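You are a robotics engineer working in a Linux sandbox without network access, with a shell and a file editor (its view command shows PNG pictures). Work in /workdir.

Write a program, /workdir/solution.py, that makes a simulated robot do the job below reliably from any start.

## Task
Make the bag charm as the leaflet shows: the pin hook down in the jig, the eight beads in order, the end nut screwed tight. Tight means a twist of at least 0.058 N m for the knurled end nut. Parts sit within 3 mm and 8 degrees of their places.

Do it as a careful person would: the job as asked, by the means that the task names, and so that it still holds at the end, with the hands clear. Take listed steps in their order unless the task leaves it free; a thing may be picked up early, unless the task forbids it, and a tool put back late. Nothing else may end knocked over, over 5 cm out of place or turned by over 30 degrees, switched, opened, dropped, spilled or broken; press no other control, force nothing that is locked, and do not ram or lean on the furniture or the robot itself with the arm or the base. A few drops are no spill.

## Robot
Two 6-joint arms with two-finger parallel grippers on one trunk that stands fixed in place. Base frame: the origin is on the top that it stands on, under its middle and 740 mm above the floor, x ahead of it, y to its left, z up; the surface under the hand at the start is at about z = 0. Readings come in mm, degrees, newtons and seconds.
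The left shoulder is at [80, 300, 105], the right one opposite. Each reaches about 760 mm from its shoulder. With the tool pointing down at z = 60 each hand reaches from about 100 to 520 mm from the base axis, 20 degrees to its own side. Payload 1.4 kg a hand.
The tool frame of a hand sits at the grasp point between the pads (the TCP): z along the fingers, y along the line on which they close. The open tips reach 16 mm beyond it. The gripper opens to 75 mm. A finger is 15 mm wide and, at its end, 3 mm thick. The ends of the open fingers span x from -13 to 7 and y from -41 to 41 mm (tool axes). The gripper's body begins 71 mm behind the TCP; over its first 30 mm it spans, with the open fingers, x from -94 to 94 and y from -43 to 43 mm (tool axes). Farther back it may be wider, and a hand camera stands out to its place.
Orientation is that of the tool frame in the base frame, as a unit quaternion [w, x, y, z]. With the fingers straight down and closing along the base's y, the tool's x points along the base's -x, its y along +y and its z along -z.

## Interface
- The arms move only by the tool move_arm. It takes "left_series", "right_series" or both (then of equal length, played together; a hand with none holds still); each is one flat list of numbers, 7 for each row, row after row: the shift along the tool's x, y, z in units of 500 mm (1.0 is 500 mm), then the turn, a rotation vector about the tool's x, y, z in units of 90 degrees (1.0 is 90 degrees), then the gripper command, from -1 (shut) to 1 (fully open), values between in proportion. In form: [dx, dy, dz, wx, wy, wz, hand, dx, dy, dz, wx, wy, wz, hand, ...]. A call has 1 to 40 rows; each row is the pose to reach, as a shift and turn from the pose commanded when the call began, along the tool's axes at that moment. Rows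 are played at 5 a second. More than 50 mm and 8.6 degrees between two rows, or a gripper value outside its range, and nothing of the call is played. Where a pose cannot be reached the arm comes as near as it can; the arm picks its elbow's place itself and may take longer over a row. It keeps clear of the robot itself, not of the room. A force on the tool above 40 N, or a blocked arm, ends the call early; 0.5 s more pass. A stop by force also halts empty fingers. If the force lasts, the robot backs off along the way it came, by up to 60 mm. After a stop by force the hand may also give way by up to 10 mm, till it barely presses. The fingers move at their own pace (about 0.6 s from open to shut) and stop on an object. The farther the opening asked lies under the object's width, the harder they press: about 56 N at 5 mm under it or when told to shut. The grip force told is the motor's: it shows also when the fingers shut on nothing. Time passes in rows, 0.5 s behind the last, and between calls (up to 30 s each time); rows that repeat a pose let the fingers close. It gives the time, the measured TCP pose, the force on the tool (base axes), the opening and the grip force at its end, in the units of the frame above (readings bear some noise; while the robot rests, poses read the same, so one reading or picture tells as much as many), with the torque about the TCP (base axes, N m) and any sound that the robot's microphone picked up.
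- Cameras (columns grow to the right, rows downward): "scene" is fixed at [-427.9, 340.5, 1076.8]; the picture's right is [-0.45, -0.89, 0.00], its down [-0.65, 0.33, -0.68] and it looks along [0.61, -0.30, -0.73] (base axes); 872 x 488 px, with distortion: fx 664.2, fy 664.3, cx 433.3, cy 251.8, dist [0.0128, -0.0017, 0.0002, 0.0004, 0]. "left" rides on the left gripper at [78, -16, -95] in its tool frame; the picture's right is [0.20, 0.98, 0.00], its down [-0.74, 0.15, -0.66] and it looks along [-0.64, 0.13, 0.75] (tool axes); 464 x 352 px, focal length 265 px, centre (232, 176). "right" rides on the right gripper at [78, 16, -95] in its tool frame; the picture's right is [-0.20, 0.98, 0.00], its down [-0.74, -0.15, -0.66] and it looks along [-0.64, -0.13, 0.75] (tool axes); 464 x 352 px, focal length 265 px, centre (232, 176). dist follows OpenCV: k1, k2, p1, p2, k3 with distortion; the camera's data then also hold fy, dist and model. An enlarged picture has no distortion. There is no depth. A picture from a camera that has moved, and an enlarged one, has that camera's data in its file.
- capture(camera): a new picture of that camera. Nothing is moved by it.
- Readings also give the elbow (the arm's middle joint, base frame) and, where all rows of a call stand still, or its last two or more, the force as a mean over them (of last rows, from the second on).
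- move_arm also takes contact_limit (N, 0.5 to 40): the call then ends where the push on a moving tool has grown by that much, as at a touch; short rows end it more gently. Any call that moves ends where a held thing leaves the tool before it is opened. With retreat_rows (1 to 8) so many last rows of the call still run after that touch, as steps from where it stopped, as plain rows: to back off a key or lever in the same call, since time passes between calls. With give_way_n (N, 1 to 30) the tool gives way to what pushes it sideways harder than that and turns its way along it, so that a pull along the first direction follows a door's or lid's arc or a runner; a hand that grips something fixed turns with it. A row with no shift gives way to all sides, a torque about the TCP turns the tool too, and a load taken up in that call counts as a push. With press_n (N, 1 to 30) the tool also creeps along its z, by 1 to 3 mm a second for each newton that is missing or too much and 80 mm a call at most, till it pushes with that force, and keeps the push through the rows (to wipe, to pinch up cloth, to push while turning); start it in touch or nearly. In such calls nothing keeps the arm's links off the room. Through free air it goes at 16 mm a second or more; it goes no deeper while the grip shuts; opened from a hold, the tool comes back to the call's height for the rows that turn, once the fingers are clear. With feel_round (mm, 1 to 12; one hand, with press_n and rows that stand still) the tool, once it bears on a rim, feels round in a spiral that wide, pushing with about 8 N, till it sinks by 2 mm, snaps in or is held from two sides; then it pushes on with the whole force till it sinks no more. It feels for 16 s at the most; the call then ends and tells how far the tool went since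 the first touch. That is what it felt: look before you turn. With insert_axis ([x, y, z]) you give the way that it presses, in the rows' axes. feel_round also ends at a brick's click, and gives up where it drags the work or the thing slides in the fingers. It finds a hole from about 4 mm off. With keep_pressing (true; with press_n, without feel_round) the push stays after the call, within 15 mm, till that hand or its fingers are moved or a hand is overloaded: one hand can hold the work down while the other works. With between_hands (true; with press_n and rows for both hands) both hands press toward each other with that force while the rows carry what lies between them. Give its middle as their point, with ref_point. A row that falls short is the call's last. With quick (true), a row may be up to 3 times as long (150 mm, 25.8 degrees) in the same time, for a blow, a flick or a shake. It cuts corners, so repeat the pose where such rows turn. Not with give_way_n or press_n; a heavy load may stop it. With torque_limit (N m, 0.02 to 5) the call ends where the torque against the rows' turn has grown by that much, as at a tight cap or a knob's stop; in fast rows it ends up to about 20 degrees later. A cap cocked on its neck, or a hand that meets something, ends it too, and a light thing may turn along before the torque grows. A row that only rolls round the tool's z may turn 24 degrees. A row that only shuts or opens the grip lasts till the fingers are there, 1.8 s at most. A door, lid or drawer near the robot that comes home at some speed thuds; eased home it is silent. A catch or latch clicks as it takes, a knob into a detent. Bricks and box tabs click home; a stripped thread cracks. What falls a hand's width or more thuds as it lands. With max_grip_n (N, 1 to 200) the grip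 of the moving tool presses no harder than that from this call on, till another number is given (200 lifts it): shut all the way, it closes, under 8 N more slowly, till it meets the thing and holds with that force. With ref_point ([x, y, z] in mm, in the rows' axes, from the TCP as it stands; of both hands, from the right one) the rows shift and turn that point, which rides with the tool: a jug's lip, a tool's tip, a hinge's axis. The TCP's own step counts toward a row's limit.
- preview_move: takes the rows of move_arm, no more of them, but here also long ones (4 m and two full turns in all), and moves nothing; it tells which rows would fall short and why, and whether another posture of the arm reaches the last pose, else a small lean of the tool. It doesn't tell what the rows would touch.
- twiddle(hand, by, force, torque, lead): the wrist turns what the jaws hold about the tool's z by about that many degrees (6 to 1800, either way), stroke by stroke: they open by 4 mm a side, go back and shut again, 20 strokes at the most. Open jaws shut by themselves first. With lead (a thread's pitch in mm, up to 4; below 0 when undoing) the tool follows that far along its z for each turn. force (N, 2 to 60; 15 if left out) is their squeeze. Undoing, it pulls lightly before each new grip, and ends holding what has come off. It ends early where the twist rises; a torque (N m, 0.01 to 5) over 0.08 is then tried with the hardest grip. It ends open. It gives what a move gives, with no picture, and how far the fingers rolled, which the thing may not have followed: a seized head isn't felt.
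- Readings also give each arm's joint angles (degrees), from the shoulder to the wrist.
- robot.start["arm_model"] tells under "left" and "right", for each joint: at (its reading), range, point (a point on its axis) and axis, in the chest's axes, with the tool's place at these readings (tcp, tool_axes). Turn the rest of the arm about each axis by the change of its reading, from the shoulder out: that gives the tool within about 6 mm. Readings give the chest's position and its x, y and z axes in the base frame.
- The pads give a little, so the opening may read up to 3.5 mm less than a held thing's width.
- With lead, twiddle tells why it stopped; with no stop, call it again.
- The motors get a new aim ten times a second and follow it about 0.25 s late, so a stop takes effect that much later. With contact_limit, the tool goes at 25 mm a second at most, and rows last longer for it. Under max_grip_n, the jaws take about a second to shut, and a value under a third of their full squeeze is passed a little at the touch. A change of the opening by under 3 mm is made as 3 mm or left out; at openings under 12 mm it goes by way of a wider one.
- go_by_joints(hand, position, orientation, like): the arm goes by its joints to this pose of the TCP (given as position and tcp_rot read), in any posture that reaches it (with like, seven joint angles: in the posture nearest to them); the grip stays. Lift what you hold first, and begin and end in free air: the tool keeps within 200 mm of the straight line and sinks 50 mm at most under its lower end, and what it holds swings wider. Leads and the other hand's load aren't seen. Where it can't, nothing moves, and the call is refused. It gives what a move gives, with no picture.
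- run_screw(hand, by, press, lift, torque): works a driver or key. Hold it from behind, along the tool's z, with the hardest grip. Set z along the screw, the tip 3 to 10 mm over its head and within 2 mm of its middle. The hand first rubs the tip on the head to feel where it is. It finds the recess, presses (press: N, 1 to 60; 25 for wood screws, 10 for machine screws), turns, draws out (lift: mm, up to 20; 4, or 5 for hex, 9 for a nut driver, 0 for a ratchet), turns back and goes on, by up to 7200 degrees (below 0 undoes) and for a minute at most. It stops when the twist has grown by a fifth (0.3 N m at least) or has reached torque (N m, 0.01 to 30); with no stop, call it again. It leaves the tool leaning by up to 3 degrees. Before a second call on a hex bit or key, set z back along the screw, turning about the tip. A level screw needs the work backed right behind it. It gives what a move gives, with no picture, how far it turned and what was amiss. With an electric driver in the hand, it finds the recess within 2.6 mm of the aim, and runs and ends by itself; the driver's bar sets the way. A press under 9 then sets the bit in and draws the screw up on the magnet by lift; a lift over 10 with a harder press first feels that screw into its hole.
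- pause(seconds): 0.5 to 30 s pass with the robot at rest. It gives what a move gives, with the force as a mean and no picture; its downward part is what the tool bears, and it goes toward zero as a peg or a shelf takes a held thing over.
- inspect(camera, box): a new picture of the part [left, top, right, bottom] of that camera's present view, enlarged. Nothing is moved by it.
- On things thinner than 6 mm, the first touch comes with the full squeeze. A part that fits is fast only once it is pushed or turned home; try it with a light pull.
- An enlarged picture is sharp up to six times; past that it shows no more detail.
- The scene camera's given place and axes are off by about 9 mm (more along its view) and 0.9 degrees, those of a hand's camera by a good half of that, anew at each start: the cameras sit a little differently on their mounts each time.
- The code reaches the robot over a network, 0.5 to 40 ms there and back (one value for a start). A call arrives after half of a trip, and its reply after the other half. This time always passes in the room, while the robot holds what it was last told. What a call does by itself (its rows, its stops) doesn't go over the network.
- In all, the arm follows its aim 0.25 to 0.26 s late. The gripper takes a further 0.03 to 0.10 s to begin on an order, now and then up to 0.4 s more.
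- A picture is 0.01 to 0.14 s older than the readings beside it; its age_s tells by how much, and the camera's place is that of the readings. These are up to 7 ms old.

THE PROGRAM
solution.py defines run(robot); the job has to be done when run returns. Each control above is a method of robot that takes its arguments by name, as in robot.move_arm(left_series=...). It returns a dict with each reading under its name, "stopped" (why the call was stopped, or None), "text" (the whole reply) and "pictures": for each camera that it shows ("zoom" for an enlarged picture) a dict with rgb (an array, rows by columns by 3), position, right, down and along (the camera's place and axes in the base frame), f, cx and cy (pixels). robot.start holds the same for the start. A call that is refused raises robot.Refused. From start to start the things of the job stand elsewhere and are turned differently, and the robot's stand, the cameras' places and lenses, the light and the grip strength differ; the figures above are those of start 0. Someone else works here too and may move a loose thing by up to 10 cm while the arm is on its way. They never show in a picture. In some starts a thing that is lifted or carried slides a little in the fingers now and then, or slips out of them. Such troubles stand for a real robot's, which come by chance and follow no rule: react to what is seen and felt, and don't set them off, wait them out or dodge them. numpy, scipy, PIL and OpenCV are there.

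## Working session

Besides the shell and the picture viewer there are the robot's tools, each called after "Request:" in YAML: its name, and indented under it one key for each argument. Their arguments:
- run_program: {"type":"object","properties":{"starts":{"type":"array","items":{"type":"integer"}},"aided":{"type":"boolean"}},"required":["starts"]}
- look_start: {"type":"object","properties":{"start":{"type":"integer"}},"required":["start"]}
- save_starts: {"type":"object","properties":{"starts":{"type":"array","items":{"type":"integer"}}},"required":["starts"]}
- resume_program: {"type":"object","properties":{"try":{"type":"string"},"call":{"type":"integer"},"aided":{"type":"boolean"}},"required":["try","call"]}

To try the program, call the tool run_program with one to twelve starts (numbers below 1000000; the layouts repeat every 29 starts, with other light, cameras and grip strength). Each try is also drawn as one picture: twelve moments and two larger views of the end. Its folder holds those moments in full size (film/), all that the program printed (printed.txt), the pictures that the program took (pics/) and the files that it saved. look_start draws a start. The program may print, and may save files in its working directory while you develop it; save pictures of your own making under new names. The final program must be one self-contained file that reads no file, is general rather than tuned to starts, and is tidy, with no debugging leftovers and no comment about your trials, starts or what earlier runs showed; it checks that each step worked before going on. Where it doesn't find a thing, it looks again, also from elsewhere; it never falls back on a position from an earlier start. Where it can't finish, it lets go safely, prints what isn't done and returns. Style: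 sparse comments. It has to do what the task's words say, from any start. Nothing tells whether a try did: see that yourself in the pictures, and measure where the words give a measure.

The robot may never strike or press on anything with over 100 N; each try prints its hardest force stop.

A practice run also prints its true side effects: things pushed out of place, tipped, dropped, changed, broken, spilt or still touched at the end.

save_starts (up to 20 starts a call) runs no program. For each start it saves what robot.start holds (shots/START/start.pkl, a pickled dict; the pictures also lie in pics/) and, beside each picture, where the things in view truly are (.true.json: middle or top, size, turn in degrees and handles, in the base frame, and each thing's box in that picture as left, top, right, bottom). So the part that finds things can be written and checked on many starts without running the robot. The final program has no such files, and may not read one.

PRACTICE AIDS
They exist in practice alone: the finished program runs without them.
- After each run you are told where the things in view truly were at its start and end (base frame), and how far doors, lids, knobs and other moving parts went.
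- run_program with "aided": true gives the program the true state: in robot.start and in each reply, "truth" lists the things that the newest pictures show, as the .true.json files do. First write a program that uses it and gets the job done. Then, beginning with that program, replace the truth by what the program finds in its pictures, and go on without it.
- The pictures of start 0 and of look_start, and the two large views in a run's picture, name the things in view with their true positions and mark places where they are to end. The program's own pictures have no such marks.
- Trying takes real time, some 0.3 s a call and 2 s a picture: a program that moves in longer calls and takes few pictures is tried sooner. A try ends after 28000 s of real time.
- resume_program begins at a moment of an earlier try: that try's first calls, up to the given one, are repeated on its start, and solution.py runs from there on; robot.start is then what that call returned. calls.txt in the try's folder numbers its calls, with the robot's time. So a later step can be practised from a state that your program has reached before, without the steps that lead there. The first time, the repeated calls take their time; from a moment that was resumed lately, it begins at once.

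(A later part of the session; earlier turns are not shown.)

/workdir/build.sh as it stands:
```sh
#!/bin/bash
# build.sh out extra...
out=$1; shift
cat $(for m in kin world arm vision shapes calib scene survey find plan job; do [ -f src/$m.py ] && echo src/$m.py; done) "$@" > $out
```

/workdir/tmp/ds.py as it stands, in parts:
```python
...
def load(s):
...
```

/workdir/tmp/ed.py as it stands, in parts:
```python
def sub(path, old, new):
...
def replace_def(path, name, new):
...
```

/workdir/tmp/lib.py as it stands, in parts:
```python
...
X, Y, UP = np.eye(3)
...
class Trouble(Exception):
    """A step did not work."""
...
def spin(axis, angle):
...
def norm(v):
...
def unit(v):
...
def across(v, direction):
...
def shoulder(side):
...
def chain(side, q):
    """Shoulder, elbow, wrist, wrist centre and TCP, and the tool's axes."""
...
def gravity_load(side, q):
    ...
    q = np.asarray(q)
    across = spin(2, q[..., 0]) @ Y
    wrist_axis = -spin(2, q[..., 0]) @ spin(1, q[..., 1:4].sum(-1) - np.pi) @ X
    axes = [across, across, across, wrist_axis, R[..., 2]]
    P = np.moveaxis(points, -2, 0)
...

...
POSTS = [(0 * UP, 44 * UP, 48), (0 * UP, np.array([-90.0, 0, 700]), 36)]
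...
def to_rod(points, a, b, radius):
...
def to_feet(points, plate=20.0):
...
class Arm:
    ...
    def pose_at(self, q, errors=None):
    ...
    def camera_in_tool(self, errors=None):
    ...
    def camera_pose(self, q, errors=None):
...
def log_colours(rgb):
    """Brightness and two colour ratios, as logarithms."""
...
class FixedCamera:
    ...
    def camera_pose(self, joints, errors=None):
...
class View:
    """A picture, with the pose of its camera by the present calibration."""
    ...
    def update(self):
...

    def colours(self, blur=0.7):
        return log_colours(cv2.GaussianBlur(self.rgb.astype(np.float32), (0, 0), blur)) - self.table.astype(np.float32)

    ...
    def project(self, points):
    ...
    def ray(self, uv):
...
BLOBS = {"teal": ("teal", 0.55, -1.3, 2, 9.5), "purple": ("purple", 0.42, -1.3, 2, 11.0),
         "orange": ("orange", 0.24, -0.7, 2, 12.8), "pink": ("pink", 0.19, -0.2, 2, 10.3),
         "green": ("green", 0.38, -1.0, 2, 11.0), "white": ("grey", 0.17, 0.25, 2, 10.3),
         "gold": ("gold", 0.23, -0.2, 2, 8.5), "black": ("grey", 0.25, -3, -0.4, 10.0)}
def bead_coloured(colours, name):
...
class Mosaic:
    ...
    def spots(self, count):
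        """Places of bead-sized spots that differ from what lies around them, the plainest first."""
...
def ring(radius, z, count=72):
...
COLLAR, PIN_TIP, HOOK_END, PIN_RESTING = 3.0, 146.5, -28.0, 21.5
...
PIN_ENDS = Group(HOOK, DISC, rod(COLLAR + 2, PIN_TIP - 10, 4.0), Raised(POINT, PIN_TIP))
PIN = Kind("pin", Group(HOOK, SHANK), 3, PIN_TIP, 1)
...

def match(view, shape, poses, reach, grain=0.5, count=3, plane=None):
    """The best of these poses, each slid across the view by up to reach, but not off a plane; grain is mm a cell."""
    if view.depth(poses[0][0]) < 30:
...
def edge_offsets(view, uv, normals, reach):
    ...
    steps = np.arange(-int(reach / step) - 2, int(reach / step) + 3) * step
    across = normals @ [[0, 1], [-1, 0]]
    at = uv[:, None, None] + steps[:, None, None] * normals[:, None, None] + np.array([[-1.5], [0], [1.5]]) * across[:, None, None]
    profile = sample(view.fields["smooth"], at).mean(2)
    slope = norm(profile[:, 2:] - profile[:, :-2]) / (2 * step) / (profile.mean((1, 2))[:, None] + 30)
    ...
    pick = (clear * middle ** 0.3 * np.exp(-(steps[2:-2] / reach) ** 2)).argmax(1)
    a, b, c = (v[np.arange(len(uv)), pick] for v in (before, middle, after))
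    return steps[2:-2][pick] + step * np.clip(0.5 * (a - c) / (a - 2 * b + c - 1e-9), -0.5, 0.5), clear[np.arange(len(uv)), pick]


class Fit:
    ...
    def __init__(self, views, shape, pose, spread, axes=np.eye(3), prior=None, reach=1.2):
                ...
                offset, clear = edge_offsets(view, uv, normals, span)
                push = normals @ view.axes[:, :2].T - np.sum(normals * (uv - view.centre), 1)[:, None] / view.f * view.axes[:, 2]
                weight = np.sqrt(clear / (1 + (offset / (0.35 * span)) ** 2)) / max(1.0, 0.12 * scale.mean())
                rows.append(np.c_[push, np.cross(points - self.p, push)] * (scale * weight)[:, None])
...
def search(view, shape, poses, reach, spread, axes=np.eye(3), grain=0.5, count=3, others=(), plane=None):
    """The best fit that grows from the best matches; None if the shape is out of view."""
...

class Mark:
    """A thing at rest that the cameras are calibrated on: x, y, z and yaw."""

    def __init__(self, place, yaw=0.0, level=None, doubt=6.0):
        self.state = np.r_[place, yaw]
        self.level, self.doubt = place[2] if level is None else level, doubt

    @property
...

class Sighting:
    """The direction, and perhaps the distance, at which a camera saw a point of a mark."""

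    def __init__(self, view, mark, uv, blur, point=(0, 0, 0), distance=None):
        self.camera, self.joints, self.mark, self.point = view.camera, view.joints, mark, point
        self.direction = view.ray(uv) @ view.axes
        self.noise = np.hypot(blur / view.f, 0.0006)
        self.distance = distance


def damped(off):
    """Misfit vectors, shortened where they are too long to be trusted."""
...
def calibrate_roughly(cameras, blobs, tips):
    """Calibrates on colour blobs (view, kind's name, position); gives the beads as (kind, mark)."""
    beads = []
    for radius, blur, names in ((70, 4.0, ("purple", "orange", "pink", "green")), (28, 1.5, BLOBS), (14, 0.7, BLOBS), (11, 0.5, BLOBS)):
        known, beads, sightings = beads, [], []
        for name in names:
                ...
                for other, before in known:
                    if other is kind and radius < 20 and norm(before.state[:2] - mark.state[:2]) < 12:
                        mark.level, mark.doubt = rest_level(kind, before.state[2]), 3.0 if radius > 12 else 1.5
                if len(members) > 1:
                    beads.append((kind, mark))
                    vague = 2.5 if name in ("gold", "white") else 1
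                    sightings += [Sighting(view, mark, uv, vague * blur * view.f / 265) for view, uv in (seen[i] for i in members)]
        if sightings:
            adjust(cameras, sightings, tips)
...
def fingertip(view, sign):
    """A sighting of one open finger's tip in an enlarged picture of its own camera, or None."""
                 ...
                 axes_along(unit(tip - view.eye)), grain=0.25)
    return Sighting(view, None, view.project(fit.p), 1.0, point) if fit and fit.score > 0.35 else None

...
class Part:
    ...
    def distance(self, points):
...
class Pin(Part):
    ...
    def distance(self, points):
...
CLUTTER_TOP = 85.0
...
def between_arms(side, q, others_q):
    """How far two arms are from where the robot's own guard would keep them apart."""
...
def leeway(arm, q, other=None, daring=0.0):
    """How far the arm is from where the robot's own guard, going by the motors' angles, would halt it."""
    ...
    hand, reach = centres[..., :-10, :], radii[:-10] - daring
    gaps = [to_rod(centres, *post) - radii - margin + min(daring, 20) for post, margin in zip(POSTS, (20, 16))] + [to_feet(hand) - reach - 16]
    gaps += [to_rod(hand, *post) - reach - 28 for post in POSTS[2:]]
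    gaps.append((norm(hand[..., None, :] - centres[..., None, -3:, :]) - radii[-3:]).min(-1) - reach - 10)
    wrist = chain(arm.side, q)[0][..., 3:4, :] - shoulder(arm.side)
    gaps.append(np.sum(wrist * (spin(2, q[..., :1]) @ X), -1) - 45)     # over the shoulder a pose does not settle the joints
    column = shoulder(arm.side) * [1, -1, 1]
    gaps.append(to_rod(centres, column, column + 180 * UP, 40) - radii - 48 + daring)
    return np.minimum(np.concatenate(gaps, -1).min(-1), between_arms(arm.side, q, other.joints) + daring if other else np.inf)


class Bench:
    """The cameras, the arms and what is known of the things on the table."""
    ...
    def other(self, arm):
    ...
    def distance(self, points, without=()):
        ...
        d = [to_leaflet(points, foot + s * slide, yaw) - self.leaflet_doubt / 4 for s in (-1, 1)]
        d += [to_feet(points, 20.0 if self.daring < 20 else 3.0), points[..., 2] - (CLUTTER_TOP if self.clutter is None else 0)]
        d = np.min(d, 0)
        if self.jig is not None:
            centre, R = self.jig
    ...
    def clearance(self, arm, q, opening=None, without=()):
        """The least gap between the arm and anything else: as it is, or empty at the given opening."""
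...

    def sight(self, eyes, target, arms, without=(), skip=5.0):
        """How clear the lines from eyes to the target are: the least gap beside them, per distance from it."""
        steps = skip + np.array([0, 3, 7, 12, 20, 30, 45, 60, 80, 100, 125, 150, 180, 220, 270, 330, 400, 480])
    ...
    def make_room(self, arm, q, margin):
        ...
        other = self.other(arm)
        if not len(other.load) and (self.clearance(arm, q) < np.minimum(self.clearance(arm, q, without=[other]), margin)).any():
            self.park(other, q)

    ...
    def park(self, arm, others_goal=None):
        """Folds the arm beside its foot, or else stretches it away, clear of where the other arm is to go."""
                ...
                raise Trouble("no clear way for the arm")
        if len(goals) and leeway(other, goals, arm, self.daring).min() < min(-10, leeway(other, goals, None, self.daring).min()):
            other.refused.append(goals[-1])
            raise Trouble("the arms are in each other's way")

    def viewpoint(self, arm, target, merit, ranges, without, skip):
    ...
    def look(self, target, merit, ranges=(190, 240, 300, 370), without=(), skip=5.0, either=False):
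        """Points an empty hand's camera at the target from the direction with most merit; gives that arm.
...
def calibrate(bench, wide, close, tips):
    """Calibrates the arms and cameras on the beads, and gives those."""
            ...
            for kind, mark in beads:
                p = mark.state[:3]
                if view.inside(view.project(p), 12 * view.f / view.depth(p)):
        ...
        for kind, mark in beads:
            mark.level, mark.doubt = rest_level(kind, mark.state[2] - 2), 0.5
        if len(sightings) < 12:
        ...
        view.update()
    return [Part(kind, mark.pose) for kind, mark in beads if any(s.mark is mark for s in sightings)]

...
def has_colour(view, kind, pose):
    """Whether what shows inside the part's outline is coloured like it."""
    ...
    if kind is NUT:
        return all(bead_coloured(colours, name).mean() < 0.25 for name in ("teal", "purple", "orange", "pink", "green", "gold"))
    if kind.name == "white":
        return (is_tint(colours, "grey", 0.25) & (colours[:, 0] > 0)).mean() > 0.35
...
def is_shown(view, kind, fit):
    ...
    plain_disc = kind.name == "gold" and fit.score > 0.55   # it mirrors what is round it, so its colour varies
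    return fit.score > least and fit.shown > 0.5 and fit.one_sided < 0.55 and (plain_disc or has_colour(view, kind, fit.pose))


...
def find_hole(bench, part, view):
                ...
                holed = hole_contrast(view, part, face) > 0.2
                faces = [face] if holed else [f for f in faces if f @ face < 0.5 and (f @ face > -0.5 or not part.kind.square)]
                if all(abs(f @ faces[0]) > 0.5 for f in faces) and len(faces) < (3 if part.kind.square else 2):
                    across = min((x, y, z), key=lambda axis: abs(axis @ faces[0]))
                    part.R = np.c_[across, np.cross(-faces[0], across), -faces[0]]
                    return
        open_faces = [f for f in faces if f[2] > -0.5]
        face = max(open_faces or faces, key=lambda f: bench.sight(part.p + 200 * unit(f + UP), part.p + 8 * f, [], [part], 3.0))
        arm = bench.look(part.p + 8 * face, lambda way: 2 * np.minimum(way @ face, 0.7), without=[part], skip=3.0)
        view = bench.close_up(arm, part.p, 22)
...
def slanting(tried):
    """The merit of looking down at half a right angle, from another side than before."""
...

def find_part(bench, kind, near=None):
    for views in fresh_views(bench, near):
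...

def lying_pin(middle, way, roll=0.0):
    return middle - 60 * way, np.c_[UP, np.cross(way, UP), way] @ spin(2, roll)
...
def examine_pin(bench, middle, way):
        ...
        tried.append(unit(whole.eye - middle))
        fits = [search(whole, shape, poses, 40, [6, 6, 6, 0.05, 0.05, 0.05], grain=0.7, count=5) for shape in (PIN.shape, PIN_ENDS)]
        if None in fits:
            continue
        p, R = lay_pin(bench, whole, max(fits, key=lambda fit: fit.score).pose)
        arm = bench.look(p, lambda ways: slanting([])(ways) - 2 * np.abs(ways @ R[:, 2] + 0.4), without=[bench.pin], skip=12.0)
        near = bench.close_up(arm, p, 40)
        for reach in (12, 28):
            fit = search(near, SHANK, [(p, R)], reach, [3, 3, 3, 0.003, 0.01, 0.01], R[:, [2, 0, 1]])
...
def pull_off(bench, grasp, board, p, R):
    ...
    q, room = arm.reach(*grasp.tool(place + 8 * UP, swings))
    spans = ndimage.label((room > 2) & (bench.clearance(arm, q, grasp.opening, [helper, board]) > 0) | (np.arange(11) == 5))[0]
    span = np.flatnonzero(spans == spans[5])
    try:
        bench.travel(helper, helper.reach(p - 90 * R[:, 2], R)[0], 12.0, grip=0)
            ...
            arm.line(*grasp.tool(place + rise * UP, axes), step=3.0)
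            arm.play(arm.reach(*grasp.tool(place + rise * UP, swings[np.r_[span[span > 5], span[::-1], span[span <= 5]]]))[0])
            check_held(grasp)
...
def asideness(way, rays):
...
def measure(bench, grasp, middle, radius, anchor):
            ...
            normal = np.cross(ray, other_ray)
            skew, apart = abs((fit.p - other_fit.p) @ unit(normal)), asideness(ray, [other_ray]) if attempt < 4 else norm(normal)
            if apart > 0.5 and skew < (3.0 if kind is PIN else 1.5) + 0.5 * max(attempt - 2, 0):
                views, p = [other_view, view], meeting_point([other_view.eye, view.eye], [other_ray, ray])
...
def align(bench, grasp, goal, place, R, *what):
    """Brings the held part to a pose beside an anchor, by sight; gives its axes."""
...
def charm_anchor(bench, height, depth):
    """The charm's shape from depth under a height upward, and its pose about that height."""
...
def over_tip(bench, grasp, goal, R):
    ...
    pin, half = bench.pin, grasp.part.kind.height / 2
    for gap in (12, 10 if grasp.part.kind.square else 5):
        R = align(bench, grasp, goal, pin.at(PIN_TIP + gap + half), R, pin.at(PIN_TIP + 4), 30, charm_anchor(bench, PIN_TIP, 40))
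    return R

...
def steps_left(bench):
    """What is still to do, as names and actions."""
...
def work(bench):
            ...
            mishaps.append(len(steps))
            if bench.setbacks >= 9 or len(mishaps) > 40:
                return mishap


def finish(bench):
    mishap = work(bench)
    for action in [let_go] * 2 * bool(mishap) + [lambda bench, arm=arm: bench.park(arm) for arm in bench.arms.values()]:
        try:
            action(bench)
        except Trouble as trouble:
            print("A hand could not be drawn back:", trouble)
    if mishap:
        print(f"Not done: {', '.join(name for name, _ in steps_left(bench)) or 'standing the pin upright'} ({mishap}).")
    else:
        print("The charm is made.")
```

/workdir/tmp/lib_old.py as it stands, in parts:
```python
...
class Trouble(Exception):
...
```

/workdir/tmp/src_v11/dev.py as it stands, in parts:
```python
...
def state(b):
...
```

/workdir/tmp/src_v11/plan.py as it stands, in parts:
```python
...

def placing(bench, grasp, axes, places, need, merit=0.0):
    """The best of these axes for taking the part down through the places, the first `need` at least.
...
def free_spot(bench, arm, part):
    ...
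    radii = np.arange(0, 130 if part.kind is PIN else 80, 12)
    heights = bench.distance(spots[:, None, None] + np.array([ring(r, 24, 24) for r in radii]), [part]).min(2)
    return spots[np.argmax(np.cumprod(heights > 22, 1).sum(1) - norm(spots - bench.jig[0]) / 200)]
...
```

```bash
cd /workdir; export OMP_NUM_THREADS=1 OPENBLAS_NUM_THREADS=1; ./build.sh tmp/lib_old.py; PYTHONPATH=tmp python - <<'E'
from ed import *
replace_def('calib','Mark','''
class Mark:
    """A bead that the cameras are calibrated on: its place, and the level that it is thought to have."""

    def __init__(self, place):
        self.place, self.level, self.doubt = place, place[2], 6.0
''')
replace_def('calib','Sighting','''
class Sighting:
    """The direction in which a camera saw a target: a mark, or a fingertip's place in the tool's axes."""

    def __init__(self, view, target, uv, blur):
        self.camera, self.joints, self.target = view.camera, view.joints, target
        self.direction = view.ray(uv) @ view.axes
        self.noise = np.hypot(blur / view.f, 0.0006)
''')
replace_def('calib','adjust','''
def adjust(cameras, sightings, tips):
    """Fits the cameras' and joints' errors and the marks' places to the sightings of marks and of fingertips."""
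    marks = list(dict.fromkeys(s.target for s in sightings))
    ends = np.cumsum([len(camera.errors) for camera in cameras])
    usual, spread = (np.concatenate([getattr(camera, name) for camera in cameras]) for name in ("USUAL", "SPREAD"))
    groups = [[s for s in sightings if s.camera is camera] for camera in cameras]
    sightings = sum(groups, [])
    joints = [np.reshape([s.joints for s in group], (-1, 6)) for group in groups]
    index = np.array([marks.index(s.target) for s in sightings])
    direction, noise = np.array([s.direction for s in sightings]), np.array([s.noise for s in sightings])
    first = np.array([mark.place for mark in marks])
    level, doubt = np.array([(mark.level, mark.doubt) for mark in marks]).T
    cache = {}

    def unpack(x):
        return np.split(usual + x[:ends[-1]] * spread, ends[:-1]), first + x[ends[-1]:].reshape(-1, 3)

    def misfits(x):
        errors, places = unpack(x)
        for camera, q, e in zip(cameras, joints, errors):
            if camera not in cache or np.any(cache[camera][0] != e):
                cache[camera] = (e, *camera.camera_pose(q, e))
        eye, axes = (np.concatenate([cache[camera][k] for camera in cameras]) for k in (1, 2))
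        off = np.cross(unit(np.einsum("ni,nij->nj", places[index] - eye, axes)), direction) / noise[:, None]
        mounts = {arm: arm.camera_in_tool(errors[cameras.index(arm)]) for arm in {s.camera for s in tips}}
        aside = [np.cross(unit((s.target - mounts[s.camera][0]) @ mounts[s.camera][1]), s.direction) / s.noise
                 for s in tips]
        return np.concatenate([damped(off), damped(np.reshape(aside, (-1, 3))), x[:ends[-1]], x[ends[-1]:] / 200,
                               (places[:, 2] - level) / doubt])

    x = np.r_[(np.concatenate([camera.errors for camera in cameras]) - usual) / spread, np.zeros(first.size)]
    errors, places = unpack(least_squares(misfits, x, max_nfev=30, xtol=1e-4, ftol=1e-4).x)
    for camera, e in zip(cameras, errors):
        camera.errors = e
    for mark, place in zip(marks, places):
        mark.place = place
''')
sub('calib','''    beads = []
    for radius, blur, names in ((70, 4.0, ("purple", "orange", "pink", "green")), (28, 1.5, BLOBS), (14, 0.7, BLOBS), (11, 0.5, BLOBS)):
''','''    beads, unique = [], ("purple", "orange", "pink", "green")
    for radius, blur, names in ((70, 4.0, unique), (28, 1.5, BLOBS), (14, 0.7, BLOBS), (11, 0.5, BLOBS)):
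''')
sub('calib','norm(before.state[:2] - mark.state[:2])','norm(before.place[:2] - mark.place[:2])')
sub('calib','before.state[2]','before.place[2]')
sub('calib','''                    vague = 2.5 if name in ("gold", "white") else 1
                    sightings += [Sighting(view, mark, uv, vague * blur * view.f / 265) for view, uv in (seen[i] for i in members)]
''','''                    vague = blur * (2.5 if name in ("gold", "white") else 1) / 265
                    sightings += [Sighting(view, mark, uv, vague * view.f) for view, uv in (seen[i] for i in members)]
''')
sub('calib','Sighting(view, None, view.project(fit.p), 1.0, point)','Sighting(view, point, view.project(fit.p), 1.0)')
sub('survey','p = mark.state[:3]','p = mark.place')
sub('survey','mark.state[2] - 2','mark.place[2] - 2')
sub('survey','[Part(kind, mark.pose) for kind, mark in beads if any(s.mark is mark for s in sightings)]','[Part(kind, (mark.place, np.eye(3))) for kind, mark in beads if any(s.target is mark for s in sightings)]')
sub('vision','''    def colours(self, blur=0.7):
        return log_colours(cv2.GaussianBlur(self.rgb.astype(np.float32), (0, 0), blur))''','''    def colours(self):
        return log_colours(cv2.GaussianBlur(self.rgb.astype(np.float32), (0, 0), 0.7))''')
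sub('shapes','reach, grain=0.5, count=3, plane=None):\n    """The best of','reach, grain, count=3, plane=None):\n    """The best of')
sub('find','def find_part(bench, kind, near=None)','def find_part(bench, kind, near)')
sub('find','def lying_pin(middle, way, roll=0.0)','def lying_pin(middle, way, roll)')
sub('plan','need, merit=0.0)','need, merit)')
sub('scene','arms, without=(), skip=5.0):\n        """How clear','arms, without, skip):\n        """How clear')
# long lines
sub('shapes','''    across = normals @ [[0, 1], [-1, 0]]
    at = uv[:, None, None] + steps[:, None, None] * normals[:, None, None] + np.array([[-1.5], [0], [1.5]]) * across[:, None, None]
''','''    aside = np.array([[-1.5], [0], [1.5]]) * (normals @ [[0, 1], [-1, 0]])[:, None, None]
    at = uv[:, None, None] + steps[:, None, None] * normals[:, None, None] + aside
''')
sub('shapes','''    a, b, c = (v[np.arange(len(uv)), pick] for v in (before, middle, after))
    return steps[2:-2][pick] + step * np.clip(0.5 * (a - c) / (a - 2 * b + c - 1e-9), -0.5, 0.5), clear[np.arange(len(uv)), pick]
''','''    a, b, c, clear = (v[np.arange(len(uv)), pick] for v in (before, middle, after, clear))
    return steps[2:-2][pick] + step * np.clip(0.5 * (a - c) / (a - 2 * b + c - 1e-9), -0.5, 0.5), clear
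''')
sub('shapes','''                push = normals @ view.axes[:, :2].T - np.sum(normals * (uv - view.centre), 1)[:, None] / view.f * view.axes[:, 2]
''','''                push = np.c_[normals, -np.sum(normals * (uv - view.centre), 1) / view.f] @ view.axes.T
''')
sub('scene','''    gaps = [to_rod(centres, *post) - radii - margin + min(daring, 20) for post, margin in zip(POSTS, (20, 16))] + [to_feet(hand) - reach - 16]
    gaps += [to_rod(hand, *post) - reach - 28 for post in POSTS[2:]]
''','''    gaps = [to_rod(centres, *post) - radii - margin + min(daring, 20) for post, margin in zip(POSTS, (20, 16))]
    gaps += [to_rod(hand, *post) - reach - 28 for post in POSTS[2:]] + [to_feet(hand) - reach - 16]
''')
sub('scene','''    wrist = chain(arm.side, q)[0][..., 3:4, :] - shoulder(arm.side)
    gaps.append(np.sum(wrist * (spin(2, q[..., :1]) @ X), -1) - 45)     # over the shoulder a pose does not settle the joints
''','''    wrist = chain(arm.side, q)[0][..., 3:4, :] - shoulder(arm.side)
    gaps.append(np.sum(wrist * (spin(2, q[..., :1]) @ X), -1) - 45)     # the arm is singular over its shoulder
''')
sub('scene','''    return np.minimum(np.concatenate(gaps, -1).min(-1), between_arms(arm.side, q, other.joints) + daring if other else np.inf)
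''','''    apart = between_arms(arm.side, q, other.joints) + daring if other else np.inf
    return np.minimum(np.concatenate(gaps, -1).min(-1), apart)
''')
sub('scene','''        d += [to_feet(points, 20.0 if self.daring < 20 else 3.0), points[..., 2] - (CLUTTER_TOP if self.clutter is None else 0)]
        d = np.min(d, 0)
''','''        floor = CLUTTER_TOP if self.clutter is None else 0
        d = np.min(d + [to_feet(points, 20.0 if self.daring < 20 else 3.0), points[..., 2] - floor], 0)
''')
sub('scene','''        if not len(other.load) and (self.clearance(arm, q) < np.minimum(self.clearance(arm, q, without=[other]), margin)).any():
''','''        wanted = np.minimum(self.clearance(arm, q, without=[other]), margin)
        if not len(other.load) and (self.clearance(arm, q) < wanted).any():
''')
sub('scene','''        if len(goals) and leeway(other, goals, arm, self.daring).min() < min(-10, leeway(other, goals, None, self.daring).min()):
            other.refused.append(goals[-1])
            raise Trouble("the arms are in each other's way")
''','''        if len(goals):
            beside, alone = (leeway(other, goals, there, self.daring).min() for there in (arm, None))
            if beside < min(-10, alone):
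                other.refused.append(goals[-1])
                raise Trouble("the arms are in each other's way")
''')
sub('find','''        return all(bead_coloured(colours, name).mean() < 0.25 for name in ("teal", "purple", "orange", "pink", "green", "gold"))
''','''        return all(bead_coloured(colours, name).mean() < 0.25 for name in BLOBS if name not in ("white", "black"))
''')
sub('find','''    return fit.score > least and fit.shown > 0.5 and fit.one_sided < 0.55 and (plain_disc or has_colour(view, kind, fit.pose))
''','''    outlined = fit.score > least and fit.shown > 0.5 and fit.one_sided < 0.55
    return outlined and (plain_disc or has_colour(view, kind, fit.pose))
''')
sub('find','''                faces = [face] if holed else [f for f in faces if f @ face < 0.5 and (f @ face > -0.5 or not part.kind.square)]
''','''                others = [f for f in faces if f @ face < 0.5 and (f @ face > -0.5 or not part.kind.square)]
                faces = [face] if holed else others
''')
sub('find','''                    across = min((x, y, z), key=lambda axis: abs(axis @ faces[0]))
                    part.R = np.c_[across, np.cross(-faces[0], across), -faces[0]]
''','''                    side = min((x, y, z), key=lambda axis: abs(axis @ faces[0]))
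                    part.R = np.c_[side, np.cross(-faces[0], side), -faces[0]]
''')
sub('find','''        open_faces = [f for f in faces if f[2] > -0.5]
        face = max(open_faces or faces, key=lambda f: bench.sight(part.p + 200 * unit(f + UP), part.p + 8 * f, [], [part], 3.0))
''','''        face = max([f for f in faces if f[2] > -0.5] or faces,
                   key=lambda f: bench.sight(part.p + 200 * unit(f + UP), part.p + 8 * f, [], [part], 3.0))
''')
sub('find','''        fits = [search(whole, shape, poses, 40, [6, 6, 6, 0.05, 0.05, 0.05], grain=0.7, count=5) for shape in (PIN.shape, PIN_ENDS)]
''','''        fits = [search(whole, shape, poses, 40, [6, 6, 6, 0.05, 0.05, 0.05], grain=0.7, count=5)
                for shape in (PIN.shape, PIN_ENDS)]
''')
sub('find','''        arm = bench.look(p, lambda ways: slanting([])(ways) - 2 * np.abs(ways @ R[:, 2] + 0.4), without=[bench.pin], skip=12.0)
''','''        arm = bench.look(p, lambda ways: slanting([])(ways) - 2 * np.abs(ways @ R[:, 2] + 0.4),
                         without=[bench.pin], skip=12.0)
''')
sub('plan','''    heights = bench.distance(spots[:, None, None] + np.array([ring(r, 24, 24) for r in radii]), [part]).min(2)''','''    heights = bench.distance(spots[:, None, None] + np.array([ring(r, 24, 24) for r in radii]), [part]).min(2)''')
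sub('job','''    spans = ndimage.label((room > 2) & (bench.clearance(arm, q, grasp.opening, [helper, board]) > 0) | (np.arange(11) == 5))[0]
    span = np.flatnonzero(spans == spans[5])
''','''    free = (room > 2) & (bench.clearance(arm, q, grasp.opening, [helper, board]) > 0)
    spans = ndimage.label(free | (np.arange(11) == 5))[0]
    span = np.flatnonzero(spans == spans[5])
    to_and_fro = swings[np.r_[span[span > 5], span[::-1], span[span <= 5]]]
''')
sub('job','''swings[np.r_[span[span > 5], span[::-1], span[span <= 5]]]))[0])''','''to_and_fro))[0])''')
sub('job','''            skew, apart = abs((fit.p - other_fit.p) @ unit(normal)), asideness(ray, [other_ray]) if attempt < 4 else norm(normal)
''','''            skew = abs((fit.p - other_fit.p) @ unit(normal))
            apart = asideness(ray, [other_ray]) if attempt < 4 else norm(normal)
''')
sub('job','''    for gap in (12, 10 if grasp.part.kind.square else 5):
        R = align(bench, grasp, goal, pin.at(PIN_TIP + gap + half), R, pin.at(PIN_TIP + 4), 30, charm_anchor(bench, PIN_TIP, 40))
''','''    anchor = charm_anchor(bench, PIN_TIP, 40)
    for gap in (12, 10 if grasp.part.kind.square else 5):
        R = align(bench, grasp, goal, pin.at(PIN_TIP + gap + half), R, pin.at(PIN_TIP + 4), 30, anchor)
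''')
sub('kin','''    across = spin(2, q[..., 0]) @ Y
''','''    level = spin(2, q[..., 0]) @ Y
''')
sub('kin','axes = [across, across, across, wrist_axis','axes = [level, level, level, wrist_axis')
E
sed -n 255p src/plan.py; ./build.sh tmp/lib.py; grep -n "def load3" -A14 tmp/ds.py
```

```text
    """The direction in which a part lies best at a spot: away from the arm, or for the pin one that lets it reach the jig."""
86:def load3(run,point=None):
87-    D=pickle.load(open(glob.glob('/workdir/runs/'+run.replace('_','_start'))[0]+'/log.pkl','rb'))
88-    b=Bench(types.SimpleNamespace(start=D['start'])); cams={c.side:c for c in b.cameras}; V=[]
89-    restore(b,D['state'] if point is None else [s for n,s in D['points'] if n==point][-1])
90-    for e in D['log']:
91-        v=View.__new__(View); v.camera=cams[e['side']]; v.table=e['table']; v.rgb=cv2.imdecode(e['png'],1); v.f=e['f']; v.centre=e['centre']; v.size=np.array(v.rgb.shape[1::-1]); v.joints=e['joints']; v.fields={}
92-        v.hands=[(cams[s],q,o) for s,q,o in e['hands']]; v.update(); v.e=e; v.tag=e['tag']; V.append(v)
93-    b.D=D
94-    return b,V
95-def wides(V): return [v for v in V if v.tag=='scene_tiles'][:9]+[v for v in V if v.tag=='look_round' and v.f<300]
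```

```bash
cd /workdir; export OMP_NUM_THREADS=1 OPENBLAS_NUM_THREADS=1; PYTHONPATH=tmp python - <<'E'
from ed import *
sub('plan','"""The direction in which a part lies best at a spot: away from the arm, or for the pin one that lets it reach the jig."""','"""The direction in which a part lies best at a spot, and its worth: outward, or so that the pin can reach the jig."""')
E
./build.sh tmp/lib.py src/devlib.py; head -8 src/devlib.py; grep -c "def restore" tmp/lib.py tmp/lib_old.py
cat > tmp/t_cal.py <<'E'
import sys,importlib,pickle,types,glob,time,numpy as np,cv2
sys.path.insert(0,'/workdir/tmp')
np.set_printoptions(precision=3,suppress=True,linewidth=200)
def go(name,run):
    M=importlib.import_module(name)
    D=pickle.load(open('/workdir/runs/%s/log.pkl'%run,'rb'))
    b=M.Bench(types.SimpleNamespace(start=D['start'])); cams={c.side:c for c in b.cameras}; V=[]
    S=D['points'][0][1]; b.leaflet,b.leaflet_doubt=S['leaflet'],70.
    for e in D['log'][:170]:
        v=M.View.__new__(M.View); v.camera=cams[e['side']]; v.table=e['table']; v.rgb=cv2.imdecode(e['png'],1); v.f=e['f']; v.centre=e['centre']; v.size=np.array(v.rgb.shape[1::-1]); v.joints=e['joints']; v.fields={}
        v.hands=[(cams[s],q,o) for s,q,o in e['hands']]; v.update(); v.tag=e['tag']; V.append(v)
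    wide=[v for v in V if v.tag=='scene_tiles'][:9]+[v for v in V if v.tag=='look_round' and v.f<300]
    G=[v for v in V if v.tag=='gather_views']
    tips=[];close=[]
    for v in G:
        p,R=v.camera.pose_at(v.joints)
        s=[s for s in (-1,1) if M.norm(v.project(p+R@[4,s*39,12])-v.size/2)<60]
        if s: tips.append(M.fingertip(v,s[0]))
        else: close.append(v)
    tips=[t for t in tips if t]; t=time.time()
    parts=M.calibrate(b,wide,close,tips)
    return np.concatenate([c.errors for c in b.cameras]),np.array([p.p for p in parts]),len(tips),time.time()-t
for run in ('055_start402','055_start415'):
    a=go('lib_old',run); b=go('lib',run)
    print(a[2:],b[2:],np.abs(a[0]-b[0]).max(),np.abs(a[1]-b[1]).max(),a[1].shape)
E
python tmp/t_cal.py
```

```text
import time, pickle, cv2
def Rquat(R):
    q=Rot.from_matrix(R).as_quat(); return [float(q[3]),float(q[0]),float(q[1]),float(q[2])]
class Dev:
    def __init__(s,robot):
        s.r=robot; s.last=robot.start; s.cmd={}; s.g={'left':1,'right':1}; s.log=[]
        for h in SIDE: s.cmd[h]=(np.array(s.last[h+'_position']),from_quat(s.last[h+'_tcp_rot']))
    def jump(s,h,p,R):
tmp/lib.py:0
tmp/lib_old.py:0
(14, 11.247427225112915) (14, 10.75211477279663) 0.058892143516653395 0.012966891024234428 (11, 3)
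(14, 10.393174648284912) (14, 9.72887635231018) 0.05347249843625601 0.045646481962933194 (11, 3)
```

```bash
cd /workdir; export OMP_NUM_THREADS=1 OPENBLAS_NUM_THREADS=1; PYTHONPATH=tmp python - <<'E'
from ed import *
sub('job','''            if bench.setbacks >= 9 or len(mishaps) > 40:
                return mishap
''','''            if bench.setbacks >= 9 or len(mishaps) > 40:
                return mishap
            print(f"Trying again, as {mishap}.")
''')
replace_def('job','finish','''
def finish(bench):
    """Does the job, draws the hands back and tells how it went."""
    mishap = work(bench)
    parkings = [lambda bench, arm=arm: bench.park(arm) for arm in bench.arms.values()]
    for ending in ([let_go, let_go] if mishap else []) + parkings:
        try:
            ending(bench)
        except Exception as trouble:
            print("A hand could not be drawn back:", trouble)
    if mishap:
        left = ", ".join(name for name, _ in steps_left(bench)) or "standing the pin upright"
        print(f"Not done: {left} ({mishap}).")
    else:
        print("The charm is made.")
''')
E
./build.sh tmp/lib.py; ./build.sh solution.py src/entry.py; python -c "import solution; print(solution.run)"; tail -50 solution.py; grep -n "open(\|pickle\|time\.\|truth" solution.py; cp solution.py tmp/final_v1.py
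```

```text
<function run at 0x7f5eada90b80>
    steps = [("the pin", stand_pin)]
    steps += [(f"the {name} bead", lambda bench, name=name: thread(bench, KINDS[name])) for name in ORDER]
    steps += [("setting the nut on", start_nut)]
    first = [("finding the things", take_stock)] * (bench.clutter is None)
    return first + steps[len(bench.charm()):] + [("screwing the nut tight", screw)] * (not bench.tight)


def work(bench):
    """Does the steps in order and tries again after mishaps; gives the last mishap if it gives up."""
    mishaps, upset = [], False
    while True:
        steps = steps_left(bench)
        bench.setbacks = mishaps.count(len(steps))
        try:
            if upset:
                recover(bench)
                upset = False
            elif steps:
                steps[0][1](bench)
            else:
                straighten(bench)
                if bench.tight:
                    return None
                raise Trouble("the nut may have eased")
        except Exception as mishap:
            upset = True
            mishaps.append(len(steps))
            if bench.setbacks >= 9 or len(mishaps) > 40:
                return mishap
            print(f"Trying again, as {mishap}.")


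def finish(bench):
    """Does the job, draws the hands back and tells how it went."""
    mishap = work(bench)
    parkings = [lambda bench, arm=arm: bench.park(arm) for arm in bench.arms.values()]
    for ending in ([let_go, let_go] if mishap else []) + parkings:
        try:
            ending(bench)
        except Exception as trouble:
            print("A hand could not be drawn back:", trouble)
    if mishap:
        left = ", ".join(name for name, _ in steps_left(bench)) or "standing the pin upright"
        print(f"Not done: {left} ({mishap}).")
    else:
        print("The charm is made.")


def run(robot):
    finish(Bench(robot))
```

Request:
run_program:
  starts: [1000,1001,1002,1003,1004,1005]

```text
start 1000: the program ran to its end; ended at 1420 s after 1006 calls; force stops 0; side effects: none; picture: runs/056_start1000/film.png
truly, at the start (base frame, mm): charm pin middle [375.0, -192.0, 22.0], turned -3.0 degrees; gold disc bead middle [330.0, 65.0, 5.0], turned 76.0 degrees; teal barrel bead middle [380.0, 197.0, 10.0], turned -138.0 degrees; white round bead middle [77.0, -133.0, 9.0], turned -169.0 degrees; large orange bead middle [469.0, -163.0, 12.0], turned 77.0 degrees; white round bead middle [405.0, -37.0, 9.0], turned 127.0 degrees; purple cube bead middle [401.0, 101.0, 9.0], turned -2.0 degrees; teal barrel bead middle [115.0, 71.0, 10.0], turned 66.0 degrees; gold disc bead middle [295.0, 9.0, 5.0], turned 141.0 degrees; knurled end nut middle [348.0, 10.0, 8.0], turned 114.0 degrees; pin rest middle [375.0, -195.0, 13.0], turned -93.0 degrees; green cube bead middle [285.0, 245.0, 19.0], turned -90.0 degrees; bead board middle [255.0, -190.0, 8.0], turned -90.0 degrees; bead board middle [255.0, 190.0, 8.0], turned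 -90.0 degrees; black barrel bead middle [225.0, 190.0, 20.0], turned -90.0 degrees; leaflet middle [577.0, 113.0, 133.0], turned -88.0 degrees
truly, at the end (base frame, mm): gold disc bead middle [231.0, 1.0, 41.0], turned 21.0 degrees; teal barrel bead middle [230.0, 1.0, 56.0], turned -127.0 degrees; white round bead middle [231.0, 0.0, 116.0], turned -48.0 degrees; large orange bead middle [230.0, 0.0, 95.0], turned -176.0 degrees; purple cube bead middle [230.0, 1.0, 133.0], turned 86.0 degrees; teal barrel bead middle [230.0, 0.0, 152.0], turned -49.0 degrees; gold disc bead middle [230.0, 0.0, 166.0], turned -2.0 degrees; green cube bead middle [285.0, 245.0, 19.0], turned -90.0 degrees; black barrel bead middle [225.0, 190.0, 20.0], turned -90.0 degrees; bead board middle [255.0, 190.0, 8.0], turned -90.0 degrees; bead board middle [255.0, -190.0, 8.0], turned -90.0 degrees; pink round bead middle [285.0, -190.0, 19.0], turned -90.0 degrees; pin rest middle [375.0, -195.0, 13.0], turned -93.0 degrees
Trying again, as the nut may have eased.
The charm is made.

start 1001: the program ran to its end; ended at 988 s after 758 calls; force stops 0; side effects: none; picture: runs/056_start1001/film.png
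truly, at the start (base frame, mm): charm pin middle [453.0, 4.0, 22.0], turned 3.0 degrees; gold disc bead middle [439.0, 362.0, 5.0], turned -137.0 degrees; teal barrel bead middle [339.0, 196.0, 10.0], turned -154.0 degrees; white round bead middle [401.0, 223.0, 9.0], turned -136.0 degrees; white round bead middle [136.0, 205.0, 9.0], turned -152.0 degrees; purple cube bead middle [486.0, 241.0, 9.0], turned -97.0 degrees; teal barrel bead middle [183.0, 152.0, 10.0], turned -109.0 degrees; gold disc bead middle [467.0, 123.0, 5.0], turned -52.0 degrees; knurled end nut middle [163.0, -93.0, 7.0], turned 138.0 degrees; bead board middle [305.0, 340.0, 8.0], turned -90.0 degrees; green cube bead middle [335.0, 395.0, 19.0], turned -90.0 degrees; black barrel bead middle [275.0, 340.0, 20.0], turned -90.0 degrees; leaflet middle [648.0, 218.0, 133.0], turned -89.0 degrees; pin rest middle [454.0, 1.0, 13.0], turned -87.0 degrees; bead board middle [254.0, -30.0, 8.0], turned -111.0 degrees; cord spool middle [720.0, -410.0, 20.0], turned -90.0 degrees
truly, at the end (base frame, mm): charm pin middle [280.0, 150.0, 93.0], turned 88.0 degrees; gold disc bead middle [280.0, 150.0, 166.0], turned 107.0 degrees; teal barrel bead middle [280.0, 150.0, 56.0], turned -105.0 degrees; white round bead middle [280.0, 150.0, 75.0], turned -94.0 degrees; large orange bead middle [280.0, 151.0, 95.0], turned -108.0 degrees; white round bead middle [281.0, 150.0, 116.0], turned 130.0 degrees; purple cube bead middle [280.0, 150.0, 133.0], turned -89.0 degrees; teal barrel bead middle [280.0, 150.0, 152.0], turned -143.0 degrees; gold disc bead middle [279.0, 150.0, 42.0], turned 8.0 degrees; knurled end nut middle [280.0, 150.0, 178.0], turned -136.0 degrees; black barrel bead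 middle [275.0, 340.0, 20.0], turned -90.0 degrees; green cube bead middle [335.0, 395.0, 19.0], turned -90.0 degrees; bead board middle [305.0, 340.0, 8.0], turned -90.0 degrees
The charm is made.

start 1002: the program ran to its end; ended at 1079 s after 814 calls; force stops 0; side effects: none; picture: runs/056_start1002/film.png
truly, at the start (base frame, mm): charm pin middle [353.0, -171.0, 22.0], turned 22.0 degrees; gold disc bead middle [316.0, 6.0, 5.0], turned -152.0 degrees; teal barrel bead middle [295.0, 52.0, 10.0], turned 27.0 degrees; white round bead middle [375.0, -1.0, 9.0], turned -92.0 degrees; large orange bead middle [271.0, -66.0, 12.0], turned -59.0 degrees; white round bead middle [219.0, 16.0, 9.0], turned 115.0 degrees; purple cube bead middle [140.0, 37.0, 9.0], turned 77.0 degrees; teal barrel bead middle [74.0, 135.0, 10.0], turned 105.0 degrees; gold disc bead middle [274.0, -428.0, 5.0], turned 108.0 degrees; knurled end nut middle [342.0, -360.0, 8.0], turned -10.0 degrees; pin rest middle [355.0, -174.0, 13.0], turned -68.0 degrees; green cube bead middle [235.0, 195.0, 19.0], turned -90.0 degrees; leaflet middle [549.0, -135.0, 133.0], turned -99.0 degrees; bead board middle [205.0, -240.0, 8.0], turned -90.0 degrees; sealed bead jar middle [630.0, 340.0, 40.0], turned -81.0 degrees; bead board middle [205.0, 140.0, 8.0], turned -90.0 degrees
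truly, at the end (base frame, mm): gold disc bead middle [180.0, -51.0, 41.0], turned -142.0 degrees; teal barrel bead middle [180.0, -51.0, 56.0], turned 41.0 degrees; white round bead middle [179.0, -50.0, 116.0], turned -64.0 degrees; large orange bead middle [180.0, -50.0, 95.0], turned -121.0 degrees; white round bead middle [180.0, -50.0, 75.0], turned 42.0 degrees; purple cube bead middle [180.0, -51.0, 133.0], turned 90.0 degrees; teal barrel bead middle [180.0, -51.0, 152.0], turned 57.0 degrees; gold disc bead middle [180.0, -51.0, 166.0], turned 178.0 degrees; knurled end nut middle [180.0, -50.0, 178.0], turned 61.0 degrees; pink round bead middle [235.0, -240.0, 19.0], turned -90.0 degrees; bead board middle [205.0, -240.0, 8.0], turned -90.0 degrees; green cube bead middle [235.0, 195.0, 19.0], turned -90.0 degrees; black barrel bead middle [175.0, 140.0, 20.0], turned -90.0 degrees; bead board middle [205.0, 140.0, 8.0], turned -90.0 degrees; pin rest middle [355.0, -174.0, 13.0], turned -68.0 degrees
The charm is made.

start 1003: the program ran to its end; ended at 1064 s after 789 calls; force stops 0; side effects: none; picture: runs/056_start1003/film.png
truly, at the start (base frame, mm): charm pin middle [429.0, -135.0, 22.0], turned 23.0 degrees; gold disc bead middle [425.0, 180.0, 5.0], turned -7.0 degrees; teal barrel bead middle [331.0, 2.0, 10.0], turned 9.0 degrees; white round bead middle [208.0, 8.0, 9.0], turned -42.0 degrees; large orange bead middle [287.0, -35.0, 12.0], turned -6.0 degrees; white round bead middle [387.0, 113.0, 9.0], turned -30.0 degrees; purple cube bead middle [485.0, 67.0, 9.0], turned 8.0 degrees; teal barrel bead middle [506.0, 109.0, 10.0], turned 102.0 degrees; gold disc bead middle [476.0, -8.0, 5.0], turned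 -85.0 degrees; knurled end nut middle [381.0, 23.0, 8.0], turned -99.0 degrees; green cube bead middle [335.0, 295.0, 19.0], turned -90.0 degrees; bead board middle [305.0, 240.0, 8.0], turned -90.0 degrees; black barrel bead middle [275.0, 240.0, 20.0], turned -90.0 degrees; pin rest middle [431.0, -138.0, 13.0], turned -67.0 degrees; bead board middle [305.0, -140.0, 8.0], turned -90.0 degrees; leaflet middle [643.0, 149.0, 133.0], turned -90.0 degrees
truly, at the end (base frame, mm): gold disc bead middle [280.0, 50.0, 166.0], turned -122.0 degrees; teal barrel bead middle [280.0, 51.0, 56.0], turned 78.0 degrees; white round bead middle [280.0, 50.0, 116.0], turned -23.0 degrees; large orange bead middle [280.0, 50.0, 95.0], turned 5.0 degrees; white round bead middle [280.0, 51.0, 75.0], turned 12.0 degrees; purple cube bead middle [280.0, 50.0, 133.0], turned 89.0 degrees; teal barrel bead middle [280.0, 50.0, 152.0], turned 126.0 degrees; gold disc bead middle [280.0, 50.0, 41.0], turned -47.0 degrees; knurled end nut middle [280.0, 50.0, 178.0], turned -76.0 degrees; green cube bead middle [335.0, 295.0, 19.0], turned -90.0 degrees; black barrel bead middle [275.0, 240.0, 20.0], turned -90.0 degrees; bead board middle [305.0, 240.0, 8.0], turned -90.0 degrees; bead board middle [305.0, -140.0, 8.0], turned -90.0 degrees; pink round bead middle [335.0, -140.0, 19.0], turned -90.0 degrees
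The charm is made.

start 1004: the program ran to its end; ended at 1011 s after 797 calls; force stops 0; side effects: none; picture: runs/056_start1004/film.png
truly, at the start (base frame, mm): charm pin middle [412.0, -211.0, 22.0], turned 32.0 degrees; gold disc bead middle [214.0, 59.0, 5.0], turned -151.0 degrees; teal barrel bead middle [425.0, -6.0, 10.0], turned -129.0 degrees; white round bead middle [437.0, 69.0, 9.0], turned -103.0 degrees; large orange bead middle [167.0, -99.0, 22.0], turned 151.0 degrees; white round bead middle [236.0, -41.0, 9.0], turned -96.0 degrees; purple cube bead middle [377.0, 98.0, 9.0], turned 157.0 degrees; teal barrel bead middle [338.0, 113.0, 10.0], turned 109.0 degrees; gold disc bead middle [214.0, 121.0, 5.0], turned -105.0 degrees; knurled end nut middle [368.0, 21.0, 8.0], turned 14.0 degrees; green cube bead middle [335.0, 295.0, 19.0], turned -90.0 degrees; pin rest middle [414.0, -214.0, 13.0], turned -58.0 degrees; bead board middle [305.0, 240.0, 8.0], turned -90.0 degrees; black barrel bead middle [275.0, 240.0, 20.0], turned -90.0 degrees; pink round bead middle [219.0, -174.0, 19.0], turned -92.0 degrees; bead board middle [189.0, -172.0, 8.0], turned -92.0 degrees
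truly, at the end (base frame, mm): gold disc bead middle [280.0, 50.0, 42.0], turned -145.0 degrees; teal barrel bead middle [281.0, 51.0, 56.0], turned -177.0 degrees; white round bead middle [280.0, 51.0, 75.0], turned -128.0 degrees; large orange bead middle [280.0, 51.0, 95.0], turned -160.0 degrees; white round bead middle [281.0, 51.0, 116.0], turned -80.0 degrees; purple cube bead middle [280.0, 52.0, 133.0], turned -179.0 degrees; teal barrel bead middle [280.0, 51.0, 152.0], turned 164.0 degrees; gold disc bead middle [281.0, 52.0, 166.0], turned -75.0 degrees; knurled end nut middle [280.0, 51.0, 178.0], turned 35.0 degrees; green cube bead middle [335.0, 295.0, 19.0], turned -90.0 degrees; black barrel bead middle [275.0, 240.0, 20.0], turned -90.0 degrees; bead board middle [305.0, 240.0, 8.0], turned -90.0 degrees; bead board middle [189.0, -172.0, 8.0], turned -92.0 degrees; pin rest middle [414.0, -214.0, 13.0], turned -59.0 degrees
The charm is made.

start 1005: the program ran to its end; ended at 1059 s after 801 calls; force stops 0; side effects: none; picture: runs/056_start1005/film.png
truly, at the start (base frame, mm): charm pin middle [458.0, -8.0, 22.0], turned -26.0 degrees; gold disc bead middle [417.0, 142.0, 5.0], turned -83.0 degrees; teal barrel bead middle [345.0, 132.0, 10.0], turned 42.0 degrees; white round bead middle [272.0, 424.0, 9.0], turned -66.0 degrees; large orange bead middle [172.0, 82.0, 12.0], turned 92.0 degrees; white round bead middle [224.0, 68.0, 9.0], turned -126.0 degrees; purple cube bead middle [218.0, 212.0, 9.0], turned 168.0 degrees; teal barrel bead middle [350.0, 72.0, 10.0], turned 52.0 degrees; gold disc bead middle [93.0, -177.0, 5.0], turned 106.0 degrees; knurled end nut middle [191.0, -4.0, 8.0], turned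 94.0 degrees; green cube bead middle [353.0, 319.0, 19.0], turned -117.0 degrees; bead board middle [301.0, 284.0, 8.0], turned -117.0 degrees; black barrel bead middle [275.0, 298.0, 20.0], turned -117.0 degrees; pink round bead middle [335.0, -90.0, 19.0], turned -90.0 degrees; bead board middle [305.0, -90.0, 8.0], turned -90.0 degrees; leaflet middle [650.0, 139.0, 133.0], turned -94.0 degrees
truly, at the end (base frame, mm): charm pin middle [280.0, 100.0, 93.0], turned -88.0 degrees; gold disc bead middle [280.0, 100.0, 41.0], turned -169.0 degrees; teal barrel bead middle [280.0, 100.0, 56.0], turned 110.0 degrees; white round bead middle [281.0, 101.0, 116.0], turned -69.0 degrees; large orange bead middle [280.0, 101.0, 95.0], turned 150.0 degrees; white round bead middle [280.0, 100.0, 75.0], turned -156.0 degrees; purple cube bead middle [280.0, 100.0, 133.0], turned 179.0 degrees; teal barrel bead middle [280.0, 100.0, 152.0], turned 115.0 degrees; gold disc bead middle [280.0, 100.0, 166.0], turned -174.0 degrees; knurled end nut middle [280.0, 100.0, 178.0], turned 174.0 degrees; black barrel bead middle [277.0, 302.0, 20.0], turned -118.0 degrees; bead board middle [303.0, 288.0, 8.0], turned -118.0 degrees; green cube bead middle [356.0, 322.0, 19.0], turned -118.0 degrees; bead board middle [305.0, -90.0, 8.0], turned -90.0 degrees
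Trying again, as the arm did not get to a pose.
The charm is made.
```

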